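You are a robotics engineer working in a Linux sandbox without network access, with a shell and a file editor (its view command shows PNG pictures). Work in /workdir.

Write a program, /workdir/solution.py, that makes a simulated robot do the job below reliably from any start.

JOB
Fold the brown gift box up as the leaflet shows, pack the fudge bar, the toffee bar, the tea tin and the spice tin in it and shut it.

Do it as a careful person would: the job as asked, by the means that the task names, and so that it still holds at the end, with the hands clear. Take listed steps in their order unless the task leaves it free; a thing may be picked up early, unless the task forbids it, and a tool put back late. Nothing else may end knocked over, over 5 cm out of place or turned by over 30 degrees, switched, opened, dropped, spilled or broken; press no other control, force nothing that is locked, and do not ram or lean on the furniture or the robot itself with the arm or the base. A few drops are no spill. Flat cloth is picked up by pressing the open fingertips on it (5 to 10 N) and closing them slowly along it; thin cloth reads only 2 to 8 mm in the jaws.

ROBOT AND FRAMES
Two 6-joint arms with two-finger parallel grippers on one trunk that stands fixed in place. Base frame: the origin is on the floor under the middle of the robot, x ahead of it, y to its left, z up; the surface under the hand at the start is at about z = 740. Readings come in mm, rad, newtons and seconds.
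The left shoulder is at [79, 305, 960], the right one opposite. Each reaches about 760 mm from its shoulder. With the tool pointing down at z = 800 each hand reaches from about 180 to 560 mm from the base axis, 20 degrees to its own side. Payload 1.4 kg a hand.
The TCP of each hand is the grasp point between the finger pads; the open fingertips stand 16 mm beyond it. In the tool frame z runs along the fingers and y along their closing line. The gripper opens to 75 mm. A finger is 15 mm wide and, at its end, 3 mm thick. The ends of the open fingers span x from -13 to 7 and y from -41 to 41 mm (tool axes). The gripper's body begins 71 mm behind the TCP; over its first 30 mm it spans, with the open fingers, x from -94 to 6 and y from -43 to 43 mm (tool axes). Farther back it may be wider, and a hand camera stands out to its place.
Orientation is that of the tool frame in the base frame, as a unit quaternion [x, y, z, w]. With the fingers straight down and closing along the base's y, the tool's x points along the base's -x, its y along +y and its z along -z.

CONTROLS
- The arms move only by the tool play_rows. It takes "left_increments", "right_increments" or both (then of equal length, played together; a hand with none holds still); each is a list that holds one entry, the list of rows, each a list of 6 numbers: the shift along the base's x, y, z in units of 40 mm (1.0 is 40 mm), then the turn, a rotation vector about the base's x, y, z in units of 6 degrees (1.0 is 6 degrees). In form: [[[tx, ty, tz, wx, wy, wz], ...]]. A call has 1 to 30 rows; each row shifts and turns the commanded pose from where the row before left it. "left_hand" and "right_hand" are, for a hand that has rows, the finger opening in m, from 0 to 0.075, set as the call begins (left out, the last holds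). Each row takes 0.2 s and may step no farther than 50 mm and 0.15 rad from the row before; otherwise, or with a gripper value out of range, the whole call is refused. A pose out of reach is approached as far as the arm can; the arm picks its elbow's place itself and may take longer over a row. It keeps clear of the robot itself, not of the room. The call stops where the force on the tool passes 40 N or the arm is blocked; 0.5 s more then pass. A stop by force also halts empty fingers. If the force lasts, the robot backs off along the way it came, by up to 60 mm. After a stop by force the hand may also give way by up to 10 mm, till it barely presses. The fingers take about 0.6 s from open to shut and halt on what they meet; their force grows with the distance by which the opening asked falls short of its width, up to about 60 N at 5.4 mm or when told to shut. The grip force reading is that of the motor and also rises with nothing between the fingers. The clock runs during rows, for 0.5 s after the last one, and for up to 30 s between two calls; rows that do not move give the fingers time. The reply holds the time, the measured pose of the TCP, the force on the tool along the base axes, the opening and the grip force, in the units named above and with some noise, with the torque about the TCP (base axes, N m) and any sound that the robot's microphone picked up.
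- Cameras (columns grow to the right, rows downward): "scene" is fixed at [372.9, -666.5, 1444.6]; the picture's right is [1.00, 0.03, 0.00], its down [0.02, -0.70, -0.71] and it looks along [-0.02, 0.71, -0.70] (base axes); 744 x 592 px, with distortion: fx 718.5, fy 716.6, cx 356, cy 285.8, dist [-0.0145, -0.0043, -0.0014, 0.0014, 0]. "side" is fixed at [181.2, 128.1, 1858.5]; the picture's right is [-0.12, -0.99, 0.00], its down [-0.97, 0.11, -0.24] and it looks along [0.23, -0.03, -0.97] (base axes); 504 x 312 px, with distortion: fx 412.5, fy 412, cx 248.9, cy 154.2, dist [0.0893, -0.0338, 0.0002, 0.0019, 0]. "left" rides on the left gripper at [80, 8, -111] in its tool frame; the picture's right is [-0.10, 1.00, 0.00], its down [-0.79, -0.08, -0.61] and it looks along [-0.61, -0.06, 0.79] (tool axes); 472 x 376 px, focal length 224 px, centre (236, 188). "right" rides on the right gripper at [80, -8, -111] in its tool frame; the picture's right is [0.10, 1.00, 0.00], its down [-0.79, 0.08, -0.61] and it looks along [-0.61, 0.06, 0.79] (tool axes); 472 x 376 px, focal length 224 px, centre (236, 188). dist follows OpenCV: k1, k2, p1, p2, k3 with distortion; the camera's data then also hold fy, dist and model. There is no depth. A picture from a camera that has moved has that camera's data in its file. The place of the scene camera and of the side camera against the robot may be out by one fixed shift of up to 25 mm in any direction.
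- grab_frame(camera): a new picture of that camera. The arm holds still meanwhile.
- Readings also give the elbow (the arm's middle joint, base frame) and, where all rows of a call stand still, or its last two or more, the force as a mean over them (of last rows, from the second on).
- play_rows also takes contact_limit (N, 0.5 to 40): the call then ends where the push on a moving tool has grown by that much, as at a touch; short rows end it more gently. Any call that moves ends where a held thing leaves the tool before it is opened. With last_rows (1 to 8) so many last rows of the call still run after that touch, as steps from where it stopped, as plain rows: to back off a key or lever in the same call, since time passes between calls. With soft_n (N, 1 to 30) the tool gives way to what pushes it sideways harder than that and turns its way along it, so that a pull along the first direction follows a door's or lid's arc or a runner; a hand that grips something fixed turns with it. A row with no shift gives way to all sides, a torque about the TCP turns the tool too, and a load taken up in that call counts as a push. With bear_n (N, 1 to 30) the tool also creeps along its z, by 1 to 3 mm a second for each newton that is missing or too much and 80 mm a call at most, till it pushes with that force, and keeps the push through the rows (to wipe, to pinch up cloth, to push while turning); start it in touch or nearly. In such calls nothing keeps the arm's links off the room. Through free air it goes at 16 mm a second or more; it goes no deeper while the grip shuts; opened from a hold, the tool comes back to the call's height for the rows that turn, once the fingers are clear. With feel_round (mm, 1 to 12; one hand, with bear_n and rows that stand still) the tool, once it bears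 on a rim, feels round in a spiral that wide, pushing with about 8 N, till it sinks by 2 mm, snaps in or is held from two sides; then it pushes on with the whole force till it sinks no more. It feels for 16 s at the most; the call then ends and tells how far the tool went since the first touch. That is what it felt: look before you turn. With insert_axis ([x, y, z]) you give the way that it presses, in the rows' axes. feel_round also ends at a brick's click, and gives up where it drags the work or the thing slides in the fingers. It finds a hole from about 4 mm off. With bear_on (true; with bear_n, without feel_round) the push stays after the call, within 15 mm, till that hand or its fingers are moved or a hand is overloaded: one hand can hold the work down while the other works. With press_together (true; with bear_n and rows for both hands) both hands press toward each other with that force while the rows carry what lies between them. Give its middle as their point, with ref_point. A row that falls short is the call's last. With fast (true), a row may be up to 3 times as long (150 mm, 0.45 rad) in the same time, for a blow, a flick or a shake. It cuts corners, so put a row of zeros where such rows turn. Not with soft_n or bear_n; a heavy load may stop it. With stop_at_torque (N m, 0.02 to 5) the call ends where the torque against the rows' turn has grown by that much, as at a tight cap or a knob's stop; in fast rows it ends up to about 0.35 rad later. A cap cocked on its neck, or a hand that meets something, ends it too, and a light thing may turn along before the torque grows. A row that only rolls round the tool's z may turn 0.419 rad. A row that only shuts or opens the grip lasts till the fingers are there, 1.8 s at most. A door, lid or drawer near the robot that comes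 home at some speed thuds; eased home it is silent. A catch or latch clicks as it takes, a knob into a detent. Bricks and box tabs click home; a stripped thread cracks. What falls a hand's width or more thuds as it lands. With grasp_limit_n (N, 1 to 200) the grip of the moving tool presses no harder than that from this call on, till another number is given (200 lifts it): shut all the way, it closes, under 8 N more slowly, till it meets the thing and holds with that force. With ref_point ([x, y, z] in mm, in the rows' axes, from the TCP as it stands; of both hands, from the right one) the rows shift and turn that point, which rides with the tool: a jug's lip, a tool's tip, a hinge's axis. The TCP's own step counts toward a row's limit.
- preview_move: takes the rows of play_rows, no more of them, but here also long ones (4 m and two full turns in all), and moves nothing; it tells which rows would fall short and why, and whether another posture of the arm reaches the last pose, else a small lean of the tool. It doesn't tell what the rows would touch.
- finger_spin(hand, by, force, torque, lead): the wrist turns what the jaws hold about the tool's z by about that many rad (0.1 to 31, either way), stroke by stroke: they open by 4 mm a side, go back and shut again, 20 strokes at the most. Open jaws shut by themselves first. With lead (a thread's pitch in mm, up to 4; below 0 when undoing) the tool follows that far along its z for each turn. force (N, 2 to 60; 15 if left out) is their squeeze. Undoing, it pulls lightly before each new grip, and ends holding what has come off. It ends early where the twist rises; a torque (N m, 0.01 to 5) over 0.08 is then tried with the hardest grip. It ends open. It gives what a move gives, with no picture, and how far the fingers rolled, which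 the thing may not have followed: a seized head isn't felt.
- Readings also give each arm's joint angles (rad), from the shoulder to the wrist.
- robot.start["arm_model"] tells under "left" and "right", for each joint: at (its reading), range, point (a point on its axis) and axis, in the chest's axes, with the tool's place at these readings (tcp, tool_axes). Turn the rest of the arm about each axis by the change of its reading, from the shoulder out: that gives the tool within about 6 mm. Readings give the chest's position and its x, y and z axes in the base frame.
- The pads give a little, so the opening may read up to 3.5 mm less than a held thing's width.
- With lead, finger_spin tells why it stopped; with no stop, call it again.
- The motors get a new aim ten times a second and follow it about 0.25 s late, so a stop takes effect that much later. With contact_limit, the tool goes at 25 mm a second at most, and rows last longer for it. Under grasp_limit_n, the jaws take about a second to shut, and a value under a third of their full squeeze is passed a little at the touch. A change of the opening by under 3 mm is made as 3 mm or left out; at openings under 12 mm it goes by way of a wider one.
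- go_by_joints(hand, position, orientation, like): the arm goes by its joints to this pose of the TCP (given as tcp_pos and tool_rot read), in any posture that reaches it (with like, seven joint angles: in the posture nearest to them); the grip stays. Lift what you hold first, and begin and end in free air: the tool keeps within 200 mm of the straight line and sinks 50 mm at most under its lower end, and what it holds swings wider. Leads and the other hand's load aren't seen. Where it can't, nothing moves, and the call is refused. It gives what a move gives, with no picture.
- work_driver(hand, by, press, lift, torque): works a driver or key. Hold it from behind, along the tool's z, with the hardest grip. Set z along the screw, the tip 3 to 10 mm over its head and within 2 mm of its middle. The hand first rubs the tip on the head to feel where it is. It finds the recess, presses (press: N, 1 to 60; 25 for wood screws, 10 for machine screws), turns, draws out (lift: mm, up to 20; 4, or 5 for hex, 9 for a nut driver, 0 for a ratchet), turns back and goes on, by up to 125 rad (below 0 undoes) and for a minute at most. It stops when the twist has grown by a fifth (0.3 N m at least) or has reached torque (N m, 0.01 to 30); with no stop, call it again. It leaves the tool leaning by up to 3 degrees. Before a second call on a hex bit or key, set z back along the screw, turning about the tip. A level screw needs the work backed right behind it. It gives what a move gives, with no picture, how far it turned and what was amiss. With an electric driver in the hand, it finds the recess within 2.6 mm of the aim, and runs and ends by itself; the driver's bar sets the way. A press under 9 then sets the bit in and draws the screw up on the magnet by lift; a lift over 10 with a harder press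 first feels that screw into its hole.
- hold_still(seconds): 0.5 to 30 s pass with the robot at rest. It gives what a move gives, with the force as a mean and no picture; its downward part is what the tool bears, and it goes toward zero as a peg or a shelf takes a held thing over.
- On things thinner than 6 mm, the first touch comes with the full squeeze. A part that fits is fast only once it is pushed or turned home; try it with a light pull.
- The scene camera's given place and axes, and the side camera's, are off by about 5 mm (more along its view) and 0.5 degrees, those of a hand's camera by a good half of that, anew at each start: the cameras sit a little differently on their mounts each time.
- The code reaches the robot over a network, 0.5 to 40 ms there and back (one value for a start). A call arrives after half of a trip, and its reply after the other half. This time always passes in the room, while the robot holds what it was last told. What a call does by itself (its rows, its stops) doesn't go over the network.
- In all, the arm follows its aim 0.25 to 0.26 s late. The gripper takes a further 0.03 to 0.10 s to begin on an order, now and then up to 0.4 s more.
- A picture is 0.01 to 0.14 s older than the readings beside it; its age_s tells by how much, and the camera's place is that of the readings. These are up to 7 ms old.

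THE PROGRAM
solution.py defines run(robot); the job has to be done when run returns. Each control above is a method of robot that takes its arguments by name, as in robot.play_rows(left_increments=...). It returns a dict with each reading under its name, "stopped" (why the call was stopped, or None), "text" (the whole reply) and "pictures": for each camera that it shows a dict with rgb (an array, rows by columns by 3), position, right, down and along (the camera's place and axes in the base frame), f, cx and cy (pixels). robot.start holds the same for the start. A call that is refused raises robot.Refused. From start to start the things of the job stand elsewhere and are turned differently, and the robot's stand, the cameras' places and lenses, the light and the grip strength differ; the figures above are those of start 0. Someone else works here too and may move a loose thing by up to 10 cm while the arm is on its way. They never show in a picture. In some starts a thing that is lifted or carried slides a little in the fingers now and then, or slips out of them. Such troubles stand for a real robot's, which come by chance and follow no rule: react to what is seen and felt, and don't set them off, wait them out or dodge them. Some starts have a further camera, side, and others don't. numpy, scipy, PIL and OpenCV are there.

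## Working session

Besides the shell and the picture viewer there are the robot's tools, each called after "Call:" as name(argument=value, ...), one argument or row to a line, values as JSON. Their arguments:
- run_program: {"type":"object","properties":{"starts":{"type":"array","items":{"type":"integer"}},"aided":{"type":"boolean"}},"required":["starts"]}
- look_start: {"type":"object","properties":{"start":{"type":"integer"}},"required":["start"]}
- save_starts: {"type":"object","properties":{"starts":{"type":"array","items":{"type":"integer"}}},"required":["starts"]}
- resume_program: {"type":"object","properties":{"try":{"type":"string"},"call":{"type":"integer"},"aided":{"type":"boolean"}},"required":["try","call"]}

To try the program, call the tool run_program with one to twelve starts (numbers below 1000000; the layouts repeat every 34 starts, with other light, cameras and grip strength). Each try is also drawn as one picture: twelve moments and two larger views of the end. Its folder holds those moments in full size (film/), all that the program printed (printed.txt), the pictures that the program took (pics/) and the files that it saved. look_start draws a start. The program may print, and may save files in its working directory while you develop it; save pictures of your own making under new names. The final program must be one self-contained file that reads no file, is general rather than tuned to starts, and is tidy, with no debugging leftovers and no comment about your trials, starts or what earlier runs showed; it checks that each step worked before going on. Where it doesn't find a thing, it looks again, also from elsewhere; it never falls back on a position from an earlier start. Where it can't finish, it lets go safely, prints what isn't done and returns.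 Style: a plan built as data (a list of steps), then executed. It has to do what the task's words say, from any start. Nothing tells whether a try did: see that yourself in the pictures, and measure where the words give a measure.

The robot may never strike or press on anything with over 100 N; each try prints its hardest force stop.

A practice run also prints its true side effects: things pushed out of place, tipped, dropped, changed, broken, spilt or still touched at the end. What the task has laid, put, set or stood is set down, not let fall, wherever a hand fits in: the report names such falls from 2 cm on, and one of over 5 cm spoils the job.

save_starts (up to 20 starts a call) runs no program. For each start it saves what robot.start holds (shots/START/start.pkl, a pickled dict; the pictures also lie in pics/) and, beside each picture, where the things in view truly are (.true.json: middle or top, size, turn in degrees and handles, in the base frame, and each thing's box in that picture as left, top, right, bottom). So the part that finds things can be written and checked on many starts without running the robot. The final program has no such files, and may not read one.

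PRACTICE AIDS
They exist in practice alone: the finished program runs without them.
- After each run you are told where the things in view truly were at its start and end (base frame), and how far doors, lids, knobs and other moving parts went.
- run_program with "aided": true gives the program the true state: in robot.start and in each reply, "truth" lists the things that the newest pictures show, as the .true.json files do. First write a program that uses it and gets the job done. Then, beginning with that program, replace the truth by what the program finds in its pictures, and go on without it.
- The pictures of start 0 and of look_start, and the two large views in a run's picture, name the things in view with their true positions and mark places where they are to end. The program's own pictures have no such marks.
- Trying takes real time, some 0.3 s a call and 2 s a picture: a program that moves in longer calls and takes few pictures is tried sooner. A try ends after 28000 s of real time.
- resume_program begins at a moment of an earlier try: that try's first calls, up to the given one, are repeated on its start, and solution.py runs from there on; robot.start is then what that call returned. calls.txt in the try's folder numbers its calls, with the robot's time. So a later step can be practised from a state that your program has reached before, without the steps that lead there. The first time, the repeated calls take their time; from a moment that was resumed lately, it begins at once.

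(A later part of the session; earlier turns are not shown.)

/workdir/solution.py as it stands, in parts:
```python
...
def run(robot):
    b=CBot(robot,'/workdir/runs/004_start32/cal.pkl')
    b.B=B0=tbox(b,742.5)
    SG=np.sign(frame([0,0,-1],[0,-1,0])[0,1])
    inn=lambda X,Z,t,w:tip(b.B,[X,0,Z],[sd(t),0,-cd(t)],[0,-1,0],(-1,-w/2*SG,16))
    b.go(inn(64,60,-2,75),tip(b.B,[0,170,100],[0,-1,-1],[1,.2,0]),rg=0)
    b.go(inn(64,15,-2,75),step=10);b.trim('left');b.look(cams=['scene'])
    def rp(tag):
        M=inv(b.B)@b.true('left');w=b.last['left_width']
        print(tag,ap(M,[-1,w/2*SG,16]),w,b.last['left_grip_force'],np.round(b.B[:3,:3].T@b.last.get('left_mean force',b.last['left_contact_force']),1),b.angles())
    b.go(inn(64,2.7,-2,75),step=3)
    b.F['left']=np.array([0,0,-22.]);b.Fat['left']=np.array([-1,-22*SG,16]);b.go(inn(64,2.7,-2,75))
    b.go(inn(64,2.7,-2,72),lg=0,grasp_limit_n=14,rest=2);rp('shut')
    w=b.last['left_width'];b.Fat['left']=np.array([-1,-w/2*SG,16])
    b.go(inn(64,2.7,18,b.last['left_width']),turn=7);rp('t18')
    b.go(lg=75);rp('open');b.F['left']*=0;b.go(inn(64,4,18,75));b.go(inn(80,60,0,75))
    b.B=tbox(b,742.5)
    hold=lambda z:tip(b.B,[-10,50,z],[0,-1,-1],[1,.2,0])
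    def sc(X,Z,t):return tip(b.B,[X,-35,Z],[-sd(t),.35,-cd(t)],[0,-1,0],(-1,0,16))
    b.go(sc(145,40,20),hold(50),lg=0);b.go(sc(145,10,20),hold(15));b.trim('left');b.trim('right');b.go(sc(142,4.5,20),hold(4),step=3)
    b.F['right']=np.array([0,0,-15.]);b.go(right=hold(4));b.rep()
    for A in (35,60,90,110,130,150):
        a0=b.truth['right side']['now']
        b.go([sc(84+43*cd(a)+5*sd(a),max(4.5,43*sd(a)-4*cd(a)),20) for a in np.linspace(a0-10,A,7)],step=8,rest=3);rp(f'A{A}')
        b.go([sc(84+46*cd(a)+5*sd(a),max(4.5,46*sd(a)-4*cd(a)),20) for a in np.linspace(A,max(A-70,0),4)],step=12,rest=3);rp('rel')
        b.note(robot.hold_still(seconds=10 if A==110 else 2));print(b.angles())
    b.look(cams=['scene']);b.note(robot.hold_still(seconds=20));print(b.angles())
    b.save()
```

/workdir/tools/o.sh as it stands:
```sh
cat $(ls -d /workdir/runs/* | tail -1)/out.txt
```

Call:
run_program(
  starts=[32],
  aided=true,
)

```text
start 32: the program crashed; ended at 14 s after 7 calls; force stops 0; side effects: giftbox is still touched; picture: runs/015_start32/film.png
truly, at the start (base frame, mm): brown gift box middle [392.0, 22.0, 741.0], turned 170.0 degrees; fudge bar middle [337.0, 372.0, 751.0], turned -130.0 degrees; brown gift box inside top [392.0, 20.0, 743.0], turned 170.0 degrees; toffee bar middle [591.0, -284.0, 751.0], turned 40.0 degrees; tea tin middle [390.0, 271.0, 751.0], turned 16.0 degrees; spice tin middle [385.0, -361.0, 751.0], turned 137.0 degrees; brown gift box right front ear middle [302.0, 144.0, 741.0], turned to -0.0 degrees (shut 90.0, open 0.0); brown gift box right side middle [284.0, 41.0, 741.0], turned to -0.0 degrees (shut 90.0, open 0.0); brown gift box front wall middle [410.0, 125.0, 741.0], turned to -0.0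 degrees (shut 90.0, open 0.0); brown gift box wall top middle [415.0, 154.0, 741.0], turned to -0.0 degrees (shut 90.0, open 0.0); brown gift box inner wall middle [420.0, 182.0, 741.0], turned to -0.0 degrees (shut 90.0, open 0.0); brown gift box right lid wing middle [259.0, -165.0, 741.0], turned to 0.0 degrees (shut 90.0, open 0.0); brown gift box lid middle [357.0, -179.0, 741.0], turned to 0.0 degrees (shut 90.0, open 0.0); brown gift box right back ear middle [266.0, -62.0, 741.0], turned to 0.0 degrees (shut 90.0, open 0.0); brown gift box back wall middle [374.0, -81.0, 741.0], turned to -0.0 degrees (shut 90.0, open 0.0); brown gift box lid flap middle [341.0, -273.0, 741.0], turned to 0.0 degrees (shut 90.0, open 0.0)
truly, at the end (base frame, mm): brown gift box middle [386.0, 23.0, 741.0], turned 170.0 degrees; fudge bar middle [337.0, 372.0, 751.0], turned -130.0 degrees; brown gift box inside top [386.0, 21.0, 743.0], turned 170.0 degrees; toffee bar middle [591.0, -284.0, 751.0], turned 40.0 degrees; tea tin middle [390.0, 271.0, 751.0], turned 16.0 degrees; spice tin middle [385.0, -361.0, 751.0], turned 137.0 degrees; brown gift box right side middle [278.0, 41.0, 744.0], turned to 4.7 degrees (shut 90.0, open 0.0); brown gift box right front ear middle [295.0, 144.0, 744.0], turned to 0.0 degrees (shut 90.0, open 0.0); brown gift box lid middle [352.0, -179.0, 742.0], turned to -0.0 degrees (shut 90.0, open 0.0); brown gift box right back ear middle [261.0, -62.0, 744.0], turned to 0.0 degrees (shut 90.0, open 0.0); brown gift box front wall middle [403.0, 126.0, 742.0], turned to 0.0 degrees (shut 90.0, open 0.0); brown gift box back wall middle [369.0, -81.0, 742.0], turned to 0.0 degrees (shut 90.0, open 0.0); brown gift box left lid wing middle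 [449.0, -198.0, 742.0], turned to 0.0 degrees (shut 90.0, open 0.0); brown gift box wall top middle [408.0, 154.0, 742.0], turned to -0.0 degrees (shut 90.0, open 0.0); brown gift box right lid wing middle [254.0, -166.0, 742.0], turned to 0.0 degrees (shut 90.0, open 0.0); brown gift box lid flap middle [336.0, -272.0, 742.0], turned to 0.0 degrees (shut 90.0, open 0.0)
truly, parts that move: brown gift box right front ear turns from 90 (shut) to 0 (open) degrees: -0 at the start, -0 to -0 on the way, 0 at the end; brown gift box right side turns from 90 (shut) to 0 (open) degrees: -0 at the start, -0 to 4.7 on the way, 4.7 at the end; brown gift box front wall turns from 90 (shut) to 0 (open) degrees: -0 at the start, -0 to -0 on the way, 0 at the end; brown gift box wall top turns from 90 (shut) to 0 (open) degrees: -0 at the start, -0 to -0 on the way, -0 at the end; brown gift box inner wall turns from 90 (shut) to 0 (open) degrees: -0 at the start, -0 to -0 on the way, -0 at the end; brown gift box right lid wing turns from 90 (shut) to 0 (open) degrees: 0 at the start, 0 to 0 on the way, 0 at the end; brown gift box lid turns from 90 (shut) to 0 (open) degrees: 0 at the start, 0 to 0 on the way, -0 at the end; brown gift box right back ear turns from 90 (shut) to 0 (open) degrees: 0 at the start, 0 to 0 on the way, 0 at the end
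Traceback (most recent call last):
  File "solution.py", line 18, in run
    b.go(lg=75);rp('open');b.F['left']*=0;b.go(inn(64,4,18,75));b.go(inn(80,60,0,75))
    ~~~~^^^^^^^
  File "/workdir/tools/lib1.py", line 63, in go
    for i in range(max(map(len,P.values()))):
                   ~~~^^^^^^^^^^^^^^^^^^^^^
ValueError: max() iterable argument is empty
```

```bash
cd /workdir; tools/o.sh
```

```text
shut [137.3  -0.5  -2.1] 69.6 11.6 [ 2.  -1.8 19.6] box[391.0, 22.0, 741.0] y170.0 t0 
t18 [105.4   1.4   9.5] 33.3 0.0 [-3.5  2.7 15.3] box[386.0, 23.0, 741.0] y170.0 t0 rs:5
```

```bash
cd /workdir; sed -i 's/b.go(lg=75)/b.move(lg=75)/; s/grasp_limit_n=14/grasp_limit_n=20/; s/0,0,-22\./0,0,-28./; s/b.go(inn(64,2.7,18,b.last\[.left_width.\]),turn=7);rp(.t18.)/for t in(3,7,11,14,18):b.go(inn(64,2.7,t,b.last["left_width"]),turn=3);rp(t)/' solution.py
```

```text
(no output)
```

Call:
run_program(
  starts=[32],
  aided=true,
)

```text
start 32: the program ran to its end; ended at 109 s after 38 calls; force stops 0; side effects: giftbox is still touched; picture: runs/016_start32/film.png
truly, at the start (base frame, mm): brown gift box middle [392.0, 22.0, 741.0], turned 170.0 degrees; fudge bar middle [337.0, 372.0, 751.0], turned -130.0 degrees; brown gift box inside top [392.0, 20.0, 743.0], turned 170.0 degrees; toffee bar middle [591.0, -284.0, 751.0], turned 40.0 degrees; tea tin middle [390.0, 271.0, 751.0], turned 16.0 degrees; spice tin middle [385.0, -361.0, 751.0], turned 137.0 degrees; brown gift box right front ear middle [302.0, 144.0, 741.0], turned to -0.0 degrees (shut 90.0, open 0.0); brown gift box right side middle [284.0, 41.0, 741.0], turned to -0.0 degrees (shut 90.0, open 0.0); brown gift box front wall middle [410.0, 125.0, 741.0], turned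 to -0.0 degrees (shut 90.0, open 0.0); brown gift box wall top middle [415.0, 154.0, 741.0], turned to -0.0 degrees (shut 90.0, open 0.0); brown gift box inner wall middle [420.0, 182.0, 741.0], turned to -0.0 degrees (shut 90.0, open 0.0); brown gift box right lid wing middle [259.0, -165.0, 741.0], turned to 0.0 degrees (shut 90.0, open 0.0); brown gift box lid middle [357.0, -179.0, 741.0], turned to 0.0 degrees (shut 90.0, open 0.0); brown gift box right back ear middle [266.0, -62.0, 741.0], turned to 0.0 degrees (shut 90.0, open 0.0); brown gift box back wall middle [374.0, -81.0, 741.0], turned to -0.0 degrees (shut 90.0, open 0.0); brown gift box lid flap middle [341.0, -273.0, 741.0], turned to 0.0 degrees (shut 90.0, open 0.0)
truly, at the end (base frame, mm): brown gift box middle [392.0, 22.0, 741.0], turned 170.0 degrees; fudge bar middle [337.0, 372.0, 751.0], turned -130.0 degrees; brown gift box inside top [392.0, 20.0, 743.0], turned 170.0 degrees; toffee bar middle [591.0, -284.0, 751.0], turned 40.0 degrees; tea tin middle [390.0, 271.0, 751.0], turned 16.0 degrees; spice tin middle [385.0, -361.0, 751.0], turned 137.0 degrees; brown gift box back wall middle [374.0, -81.0, 742.0], turned to 0.0 degrees (shut 90.0, open 0.0); brown gift box right side middle [284.0, 41.0, 745.0], turned to 7.5 degrees (shut 90.0, open 0.0); brown gift box right front ear middle [302.0, 144.0, 745.0], turned to 0.0 degrees (shut 90.0, open 0.0); brown gift box left back ear middle [482.0, -99.0, 742.0], turned to 0.0 degrees (shut 90.0, open 0.0); brown gift box right back ear middle [266.0, -62.0, 745.0], turned to 0.0 degrees (shut 90.0, open 0.0); brown gift box left side middle [500.0, 3.0, 742.0], turned to 0.0 degrees (shut 90.0, open 0.0); brown gift box front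 wall middle [410.0, 125.0, 742.0], turned to 0.0 degrees (shut 90.0, open 0.0); brown gift box lid middle [357.0, -179.0, 742.0], turned to -0.0 degrees (shut 90.0, open 0.0); brown gift box wall top middle [415.0, 154.0, 742.0], turned to -0.0 degrees (shut 90.0, open 0.0); brown gift box inner wall middle [420.0, 182.0, 742.0], turned to -0.0 degrees (shut 90.0, open 0.0)
truly, parts that move: brown gift box right front ear turns from 90 (shut) to 0 (open) degrees: -0 at the start, -0 to -0 on the way, 0 at the end; brown gift box right side turns from 90 (shut) to 0 (open) degrees: -0 at the start, -0 to 27.1 on the way, 7.5 at the end; brown gift box front wall turns from 90 (shut) to 0 (open) degrees: -0 at the start, -0 to -0 on the way, 0 at the end; brown gift box wall top turns from 90 (shut) to 0 (open) degrees: -0 at the start, -0 to -0 on the way, -0 at the end; brown gift box inner wall turns from 90 (shut) to 0 (open) degrees: -0 at the start, -0 to -0 on the way, -0 at the end; brown gift box right lid wing turns from 90 (shut) to 0 (open) degrees: 0 at the start, 0 to 0 on the way, 0 at the end; brown gift box lid turns from 90 (shut) to 0 (open) degrees: 0 at the start, 0 to 0 on the way, -0 at the end; brown gift box right back ear turns from 90 (shut) to 0 (open) degrees: 0 at the start, 0 to 0 on the way, 0 at the end
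```

```bash
cd /workdir; tools/o.sh
```

```text
shut [138.1  -1.5  -2.8] 69.0 16.6 [ 1.5 -0.8 25.2] box[391.0, 22.0, 741.0] y170.0 t0 
3 [137.2  -1.5   3.3] 68.6 16.8 [ 2.6  1.5 23.2] box[391.0, 22.0, 741.0] y170.0 t0 rs:8
7 [135.5  -1.1   8.4] 68.3 16.5 [ 2.   0.2 24.9] box[391.0, 22.0, 741.0] y170.0 t0 rs:14
11 [133.4  -1.   13. ] 67.0 17.5 [ 0.3 -0.5 24.1] box[391.0, 22.0, 741.0] y170.0 t0 rs:19
14 [132.5  -1.4  16. ] 62.4 13.8 [ 0.7  2.5 26.6] box[391.0, 22.0, 741.0] y170.0 t0 rs:23
18 [129.7  -1.2  18.8] 56.1 10.5 [ 2.5 -1.  23. ] box[391.0, 22.0, 741.0] y170.0 t0 rs:27
open [146.1  -1.1  28.6] 74.2 0.1 [ 1.1  1.1 24.5] box[391.0, 22.0, 741.0] y170.0 t0 rs:8
   ! ["left hand out of reach, approached as far as the arm can: row 5 (row 5: the arm would meet the robot's body; short by 7.0 mm and 0.052 rad)"]
   body left finger 9.871064788090763
   body left body 5.04930061407911
   body left finger 5.863774127748343
   body left body 0.0
   body left motor 16.000190829950434
   ! ["left hand out of reach, approached as far as the arm can: row 1 (row 1: the arm would meet the robot's body; short by 9.0 mm and 0.052 rad)"]
   body left finger 12.768261317650627
   body left body 0.0
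   body left motor 16.000190829950434
27  l e[ 3.5 -0.7  7.8] F[ 0  2 -2] w0 r e[ 9.1  8.6 -5.8] F[-2  1 15] w0 box[392.0, 22.0, 741.0] y170.0 t0 rs:8
   body left body 5.390695118264553
   body left body 4.729560569958613
   body left body 4.729560569958613
   body left body 10.846380055104811
   body left body 13.100424304727957
   body left body 16.08268349326347
A35 [126.4 -35.9  26.7] 0.0 0.1 [ 1.1  0.3 -2.6] box[392.0, 22.0, 741.0] y170.0 t0 rs:8
   body left body 11.701570891281857
   body left body 4.389405911295529
   body left body 0.6894631033345036
   body left body 0.6698345993493717
rel [135.8 -37.8  13.4] 0.0 0.0 [-1.1 -0.   1.9] box[392.0, 22.0, 741.0] y170.0 t0 rs:8
box[392.0, 22.0, 741.0] y170.0 t0 rs:8
   body left body 5.905840871374129
   body left body 4.960645448071192
   body left body 11.72003349466739
   body left body 16.051560156514213
A60 [112.9 -33.8  37.1] 0.0 0.1 [ 0.9  0.5 -2.6] box[392.0, 22.0, 741.0] y170.0 t0 rs:8
   body left body 13.247324508244798
   body left body 2.5131572097929538
   body left body 0.6875387031021774
rel [137.3 -39.1  13.7] 0.0 0.1 [-1.2 -0.7  2. ] box[392.0, 22.0, 741.0] y170.0 t0 rs:8
box[392.0, 22.0, 741.0] y170.0 t0 rs:8
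   body left body 5.912276963794876
   body left body 9.332435863505918
   body left body 15.853038652953225
A90 [ 92.  -33.4  43.2] 0.0 0.1 [ 3.2 -1.5  0.7] box[392.0, 22.0, 741.0] y170.0 t0 rs:8
   body left body 15.470999107206852
   body left body 2.526266795053156
rel [133.9 -37.4  19.7] 0.0 0.0 [-1.3 -0.3  2.1] box[392.0, 22.0, 741.0] y170.0 t0 rs:8
box[392.0, 22.0, 741.0] y170.0 t0 rs:8
   body left body 3.8341100761939644
   body left body 9.407391389247397
A110 [ 77.3 -33.3  42.5] 0.0 0.0 [ 3.3 -1.2  0.3] box[392.0, 22.0, 741.0] y170.0 t0 rs:8
   body left body 13.259094621022571
rel [126.7 -36.   30.1] 0.0 0.1 [-1.  -0.4  1.8] box[392.0, 22.0, 741.0] y170.0 t0 rs:8
box[392.0, 22.0, 741.0] y170.0 t0 rs:8
   body left body 1.7716425042477253
   body left body 12.042498189266894
A130 [ 63.3 -32.6  39.1] 0.0 0.1 [ 3.  -1.4  1.1] box[392.0, 22.0, 741.0] y170.0 t0 rs:8
rel [114.  -36.8  41.6] 0.0 0.0 [-3.3  1.7 -1.3] box[392.0, 22.0, 741.0] y170.0 t0 rs:8
box[392.0, 22.0, 741.0] y170.0 t0 rs:8
   body left body 1.7765617621001075
   body left body 13.610051631900038
A150 [ 52.7 -33.4  29.5] 0.0 0.1 [ 3.2 -1.4  1.5] box[392.0, 22.0, 741.0] y170.0 t0 rs:8
rel [ 98.  -34.5  45.4] 0.0 0.0 [-3.2  1.5 -1.1] box[392.0, 22.0, 741.0] y170.0 t0 rs:8
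box[392.0, 22.0, 741.0] y170.0 t0 rs:8
box[392.0, 22.0, 741.0] y170.0 t0 rs:8
```

```bash
cd /workdir && ls tools runs && cat tools/lib0.py && cat tools/lib1.py
```

```text
runs:
003_start9
004_start32
005_start32
006_start32
007_start32
008_start32
009_start32
010_start32
011_start32
012_start32
013_start32
014_start32
015_start32
016_start32

tools:
__pycache__
cal1.py
cal2.py
cal3.py
col1.py
col2.py
col3.py
common.py
kp.py
lib0.py
lib1.py
mont.py
o.sh
v.py
vis0.py
"""experiment helpers"""
import numpy as np, pickle
from scipy.spatial.transform import Rotation as Ro, Slerp
H=('left','right')
def unit(v):
    v=np.asarray(v,float);return v/np.linalg.norm(v)
def rot(axis,deg): return Ro.from_rotvec(unit(axis)*np.radians(deg)).as_matrix()
def frame(z,x):
    z=unit(z);x=np.asarray(x,float);x=unit(x-z*(x@z));return np.stack([x,np.cross(z,x),z],1)
def T(R,p):
    M=np.eye(4);M[:3,:3]=R;M[:3,3]=p;return M
def inv(M): return T(M[:3,:3].T,-M[:3,:3].T@M[:3,3])
def ap(M,P): return np.asarray(P,float)@M[:3,:3].T+M[:3,3]
class Kin:
    IDX=[0,1,3,4,5,6]
    def __init__(s,m,chest):
        I=s.IDX
        s.at=np.array(m['at'])[I];s.rng=np.array(m['range'])[I];s.pt=np.array(m['point'])[I]+chest
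        s.ax=np.array([unit(m['axis'][i]) for i in I])
        s.T0=T(Ro.from_matrix(np.array(m['tool_axes']).T).as_matrix(),np.array(m['tcp'])+chest)
    def fk(s,q,full=False):
        M=np.eye(4);A=[];P=[]
        Rs=Ro.from_rotvec(s.ax*(np.asarray(q)-s.at)[:,None]).as_matrix()
        for i in range(6):
            A.append(M[:3,:3]@s.ax[i]);P.append(ap(M,s.pt[i]))
            M=M@T(Rs[i],s.pt[i]-Rs[i]@s.pt[i])
        M=M@s.T0
        return (M,np.array(A),np.array(P)) if full else M
    def jac(s,q):
        M,A,P=s.fk(q,True);return M,np.vstack([np.cross(A,M[:3,3]-P).T,A.T])
    def ik(s,G,q=None,it=40):
        q=s.at.copy() if q is None else np.array(q,float)
        W=np.array([1,1,1,200,200,200.])
        for _ in range(it):
            M,J=s.jac(q);e=np.r_[G[:3,3]-M[:3,3],Ro.from_matrix(G[:3,:3]@M[:3,:3].T).as_rotvec()]*W
            if np.linalg.norm(e)<.02:break
            J=J*W[:,None];d=np.linalg.solve(J.T@J+20*np.eye(6),J.T@e)
            d*=min(1,.4/np.abs(d).max());q=np.clip(q+d,s.rng[:,0],s.rng[:,1])
        return q,np.linalg.norm(e)
def interp(A,B,t):
    return T(Ro.from_rotvec(Ro.from_matrix(B[:3,:3]@A[:3,:3].T).as_rotvec()*t).as_matrix()@A[:3,:3],A[:3,3]*(1-t)+B[:3,3]*t)
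def diff(A,B): return B[:3,3]-A[:3,3],Ro.from_matrix(B[:3,:3]@A[:3,:3].T).as_rotvec()
class Bot:
    def __init__(s,robot):
        s.r=robot;st=robot.start;s.last=st
        am=st.get('arm_model') or pickle.load(open('/workdir/shots/0/start.pkl','rb'))['arm_model']
        s.kin={h:Kin(am[h],np.array(st['chest position'])) for h in H}
        s.cmd={h:s.read(h) for h in H};s.log=[];s.truth={};s.note(st)
    def note(s,r):
        for t in r.get('truth',[]): s.truth[t['name'].replace('brown gift box ','')]=t
    def read(s,h): return T(Ro.from_quat(s.last[h+'_tool_rot']).as_matrix(),s.last[h+'_tcp_pos'])
    def q(s,h): return np.array(s.last[h+'_joint angles'])[Kin.IDX]
    def move(s,left=None,right=None,step=25,turn=7,lg=None,rg=None,rest=0,**kw):
        P={h:([p] if isinstance(p,np.ndarray) else list(p)) for h,p in zip(H,(left,right)) if p is not None}
        for h,g in zip(H,(lg,rg)):
            if g is not None: P.setdefault(h,[s.cmd[h]]);kw[h+'_hand']=g/1000
        n=max(map(len,P.values()));seq={h:[s.cmd[h]] for h in P}
        for i in range(n):
            G={h:P[h][min(i,len(P[h])-1)] for h in P};A={h:seq[h][-1] for h in P}
            k=max(1,*[int(np.ceil(max(np.linalg.norm(d)/step,np.degrees(np.linalg.norm(w))/turn)-1e-6)) for d,w in (diff(A[h],G[h]) for h in P)])
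            for h in P: seq[h]+=[interp(A[h],G[h],(j+1)/k) for j in range(k)]
        for h in P: seq[h]+=[seq[h][-1]]*rest
        N=len(next(iter(seq.values())))-1
        for a in range(0,N,30):
            b=min(N,a+30)
            rows={h+'_increments':[[[*map(float,d/40),*map(float,np.degrees(w)/6)] for d,w in (diff(seq[h][i],seq[h][i+1]) for i in range(a,b))]] for h in P}
            s.last=s.r.play_rows(**rows,**kw);s.note(s.last)
            for h in P: s.cmd[h]=seq[h][b]
            extra=[l for l in s.last['text'].split('\n') if not l.startswith(('left_','right_','chest','time_s')) and 'joints allow' not in l]
            if extra: print('   !',extra)
            if s.last['stopped']:
                print('   STOP',s.last['stopped'])
                for h in P: s.cmd[h]=s.read(h)
                break
        return s.last
    def snap(s,cam,tag=''):
        r=s.r.grab_frame(camera=cam);s.note(r);p=r['pictures'][cam]
        s.log.append(dict(tag=tag,cam=cam,pic=p,last={k:v for k,v in s.last.items() if k not in('pictures','truth')},cmd=dict(s.cmd),truth=dict(s.truth)))
        return p
    def save(s): pickle.dump(dict(log=s.log,start=s.r.start),open('log.pkl','wb'))
    def box(s):
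        b=s.truth['brown gift box'];return T(rot([0,0,1],b['yaw']),[*b['centre'][:2],740])
    def show(s,tag=''):
        o=[]
        for h in H:
            d,w=diff(s.cmd[h],s.read(h));o.append(f"{h[0]} p{np.round(s.last[h+'_tcp_pos']).astype(int)} e{d.round(1)} F{np.round(s.last[h+'_contact_force'],0)} w{s.last[h+'_width']}")
        print(f"{s.last['time_s']:.0f} {tag}",*o)
    def angles(s):
        b=s.truth['brown gift box']
        return f"box{b['centre']} y{b['yaw']} t{b['tilt']} "+' '.join(''.join(w[0] for w in n.split())+f":{t['now']:.0f}" for n,t in sorted(s.truth.items()) if 'now' in t and abs(t['now'])>.6)
from vis0 import *
from scipy.optimize import least_squares
import sys
np.set_printoptions(suppress=True,linewidth=200,precision=1)
SAG=np.array([0,.06,.09,.6,.4,0]);LAG=np.radians([.25,.75,.55,.5,.5,.4])
KP=np.array([80,85,85,15,11,11.])
def se3(x): return T(Ro.from_rotvec(np.radians(x[3:])).as_matrix(),x[:3])
def grav(k,q):
    M,A,P=k.fk(q,True)
    C=np.array([(P[1]+P[2])/2,(P[2]+P[3])/2,(P[3]+P[4])/2,P[5],ap(M,[-35,0,-85])]);m=np.array([1.2,1,.45,.4,.7])
    out=np.zeros(6)
    for j in range(1,6):
        r=((C[j-1:]-P[j])*m[j-1:,None]).sum(0);out[j]=-9.81e-3*(A[j,0]*r[1]-A[j,1]*r[0])
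    return out
def calib(k,h,D):
    Q=[np.array(o[1][h+'_joint angles'])[Kin.IDX] for o in D];Gv=[grav(k,q) for q in Q]
    def res(x):
        r=[]
        for q,o,g in zip(Q,D,Gv):
            M=T(np.eye(3),x[12:15])@k.fk(q+np.radians(x[:6]+SAG*g))@inv(k.fk(q))@o[2]@se3(x[6:12])
            d,w=diff(M,o[3]);r.append(np.r_[d,3*np.degrees(w)])
        return np.r_[np.ravel(r),x*np.r_[[.05]*6,.2,.2,.2,1,1,1,.1,.1,.1]]
    return least_squares(res,np.zeros(15),loss='soft_l1').x
from scipy.spatial import cKDTree
def boxpts(lo,hi,s=6):
    g=np.stack(np.meshgrid(*[np.linspace(a,b,max(2,int((b-a)/s)+1)) for a,b in zip(lo,hi)],indexing='ij'),-1)
    m=np.ones(g.shape[:3],bool);m[1:-1,1:-1,1:-1]=False;return g[m]
def cyl(a,b,r,s=7):
    a=np.array(a,float);b=np.array(b,float);R=frame(b-a,[.3,.5,.81]);L=np.linalg.norm(b-a)
    t=np.linspace(0,2*np.pi,int(2*np.pi*r/s)+3)[:-1]
    P=[[r*np.cos(u),r*np.sin(u),z] for u in t for z in np.linspace(0,L,int(L/s)+2)]+[[k*r*np.cos(u),k*r*np.sin(u),z] for u in t[::2] for z in(0,L) for k in(.3,.65)]
    return np.array(P)@R.T+a
def finger(w):
    P=[]
    for hh in np.arange(0,78,4):
        wd=np.interp(hh,[0,45,55,68,80],[14,60,76,100,100]);t=np.interp(hh,[0,30,45,60,80],[3,7,14,27,27])
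        for x in np.linspace(6-wd,6,int(wd/5)+2):
            for y in(0,t):
                for s in(1,-1):P.append([x,s*(w/2+y),16-hh])
    return np.array(P)
def parts(k,q,h,w=75):
    M,A,P=k.fk(q,True);sg=1 if h=='left' else -1;W=ap(M,[-44,0,-166])
    return dict(finger=ap(M,finger(w)),body=ap(M,boxpts([-94,-43,-95],[6,43,-62])),motor=ap(M,cyl([-44,0,-95],[-44,0,-195],30)),cam=ap(M,[[80,8*sg,-111]]),
      j5=cyl(W-A[4]*30*0+ (P[4]-W),W+(P[4]-W)*2.4,30),j4=cyl(P[3]-A[3]*35,P[3]+A[3]*35,30),fore=cyl(P[2],P[3],30))
class CBot(Bot):
    def __init__(s,robot,cal):
        super().__init__(robot);sys.stdout=open('out.txt','w',buffering=1)
        D=pickle.load(open(cal,'rb'));s.x={h:calib(s.kin[h],h,[o for o in D if o[0]==h]) for h in H}
        s.goal={h:s.true(h) for h in H};s.qd={h:s.q(h) for h in H};s.st={h:np.zeros(6) for h in H};s.bias={h:np.zeros(6) for h in H};s.F={h:np.zeros(3) for h in H};s.ff={h:1 for h in H};s.qc=dict(s.qd);s.hist=[];s.Fat={h:np.array([-1,0,16.]) for h in H}
    def true(s,h):
        k=s.kin[h];q=s.q(h);x=s.x[h]
        return T(np.eye(3),x[12:15])@k.fk(q+np.radians(x[:6]+SAG*grav(k,q)))@inv(k.fk(q))@s.read(h)
    def tocmd(s,h,G):
        k=s.kin[h];x=s.x[h];off=np.radians(x[:6]+SAG*grav(k,s.qd[h]))
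        q,e=k.ik(T(np.eye(3),-x[12:15])@G,s.qd[h]+off);q=q-off
        if e>2: print('   unreachable',h,round(e),np.degrees(q))
        s.st[h]=np.clip(s.st[h]+(q-s.qd[h])/np.radians(.15),-1,1);s.qd[h]=q
        J=k.jac(q)[1];s.qc[h]=q+LAG*s.st[h]*s.ff[h]+s.bias[h]+J.T@np.r_[s.F[h],np.cross(G[:3,:3]@s.Fat[h],s.F[h])]/1000/KP
        return k.fk(s.qc[h])
    def go(s,left=None,right=None,step=25,turn=6,**kw):
        P={h:([p] if isinstance(p,np.ndarray) else list(p)) for h,p in zip(H,(left,right)) if p is not None}
        out={h:[] for h in P}
        for i in range(max(map(len,P.values()))):
            G={h:P[h][min(i,len(P[h])-1)] for h in P}
            k=max(1,*[int(np.ceil(max(np.linalg.norm(d)/step,np.degrees(np.linalg.norm(w))/turn)-1e-6)) for d,w in (diff(s.goal[h],G[h]) for h in P)])
            for h in P:
                out[h]+=[s.tocmd(h,interp(s.goal[h],G[h],(j+1)/k)) for j in range(k)];s.goal[h]=G[h]
            pp={h:parts(s.kin[h],s.qc[h],h,kw.get(h[0]+'g') if kw.get(h[0]+'g') is not None else s.last[h+'_width']) for h in H}
            tr={n:cKDTree(v) for n,v in pp['right'].items()}
            d=min((tr[n].query(v,distance_upper_bound=80)[0].min()-22*((m=='cam')+(n=='cam')),m,n) for m,v in pp['left'].items() for n in tr)
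            if d[0]<18:print('   near',d)
            for h in H:
                for n,v in pp[h].items():
                    d=np.hypot(np.maximum(v[:,0]-150,0),np.maximum(abs(v[:,2]-822)-30,0)).min()-25*(n=='cam')
                    if d<18:print('   body',h,n,d)
        r=s.move(**out,step=49,turn=8.5,**kw);s.hist.append((dict(s.qc),dict(s.qd),{k:v for k,v in r.items() if k!='truth'}));pickle.dump(s.hist,open('hist.pkl','wb'));return r
    def trim(s,h,g=1):
        s.bias[h]+=g*(s.qd[h]-s.q(h))
    def rep(s,tag='',B=None):
        B=s.B if B is None else B
        o=[]
        for h in H:
            d,w=diff(s.goal[h],s.true(h));o.append(f"{h[0]} e{B[:3,:3].T@d} F{np.round(B[:3,:3].T@s.last[h+'_contact_force']).astype(int)} w{s.last[h+'_width']:.0f}")
        print(f"{s.last['time_s']:.0f} {tag}",*o,s.angles())
    def look(s,tag='',cams=('scene','side','left','right')):
        for c in cams:s.snap(c,tag)
def tip(B,p,z,x,at=(0,0,16)):
    R=frame(z,x);return B@T(R,np.asarray(p,float)-R@at)
def sd(a):return np.sin(np.radians(a))
def cd(a):return np.cos(np.radians(a))
def tbox(b,z=742):
    t=b.last.get('truth',[]);D={x['name'].replace('brown gift box ',''):x for x in t}
    from common import PIV
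    A=[(0,0)];Q=[b.truth['brown gift box']['centre'][:2]]
    for n,p in PIV.items():
        if n in D and D[n]['pivot'][2]<743: A.append(p);Q.append(D[n]['pivot'][:2])
    if len(A)<4: return T(rot([0,0,1],b.truth['brown gift box']['yaw']),[*Q[0],z])
    A=np.array(A,float);Q=np.array(Q,float);a=A-A.mean(0);q=Q-Q.mean(0)
    R=rot([0,0,1],np.degrees(np.arctan2((a[:,0]*q[:,1]-a[:,1]*q[:,0]).sum(),(a*q).sum())))
    return T(R,[*(Q.mean(0)-R[:2,:2]@A.mean(0)),z])
```

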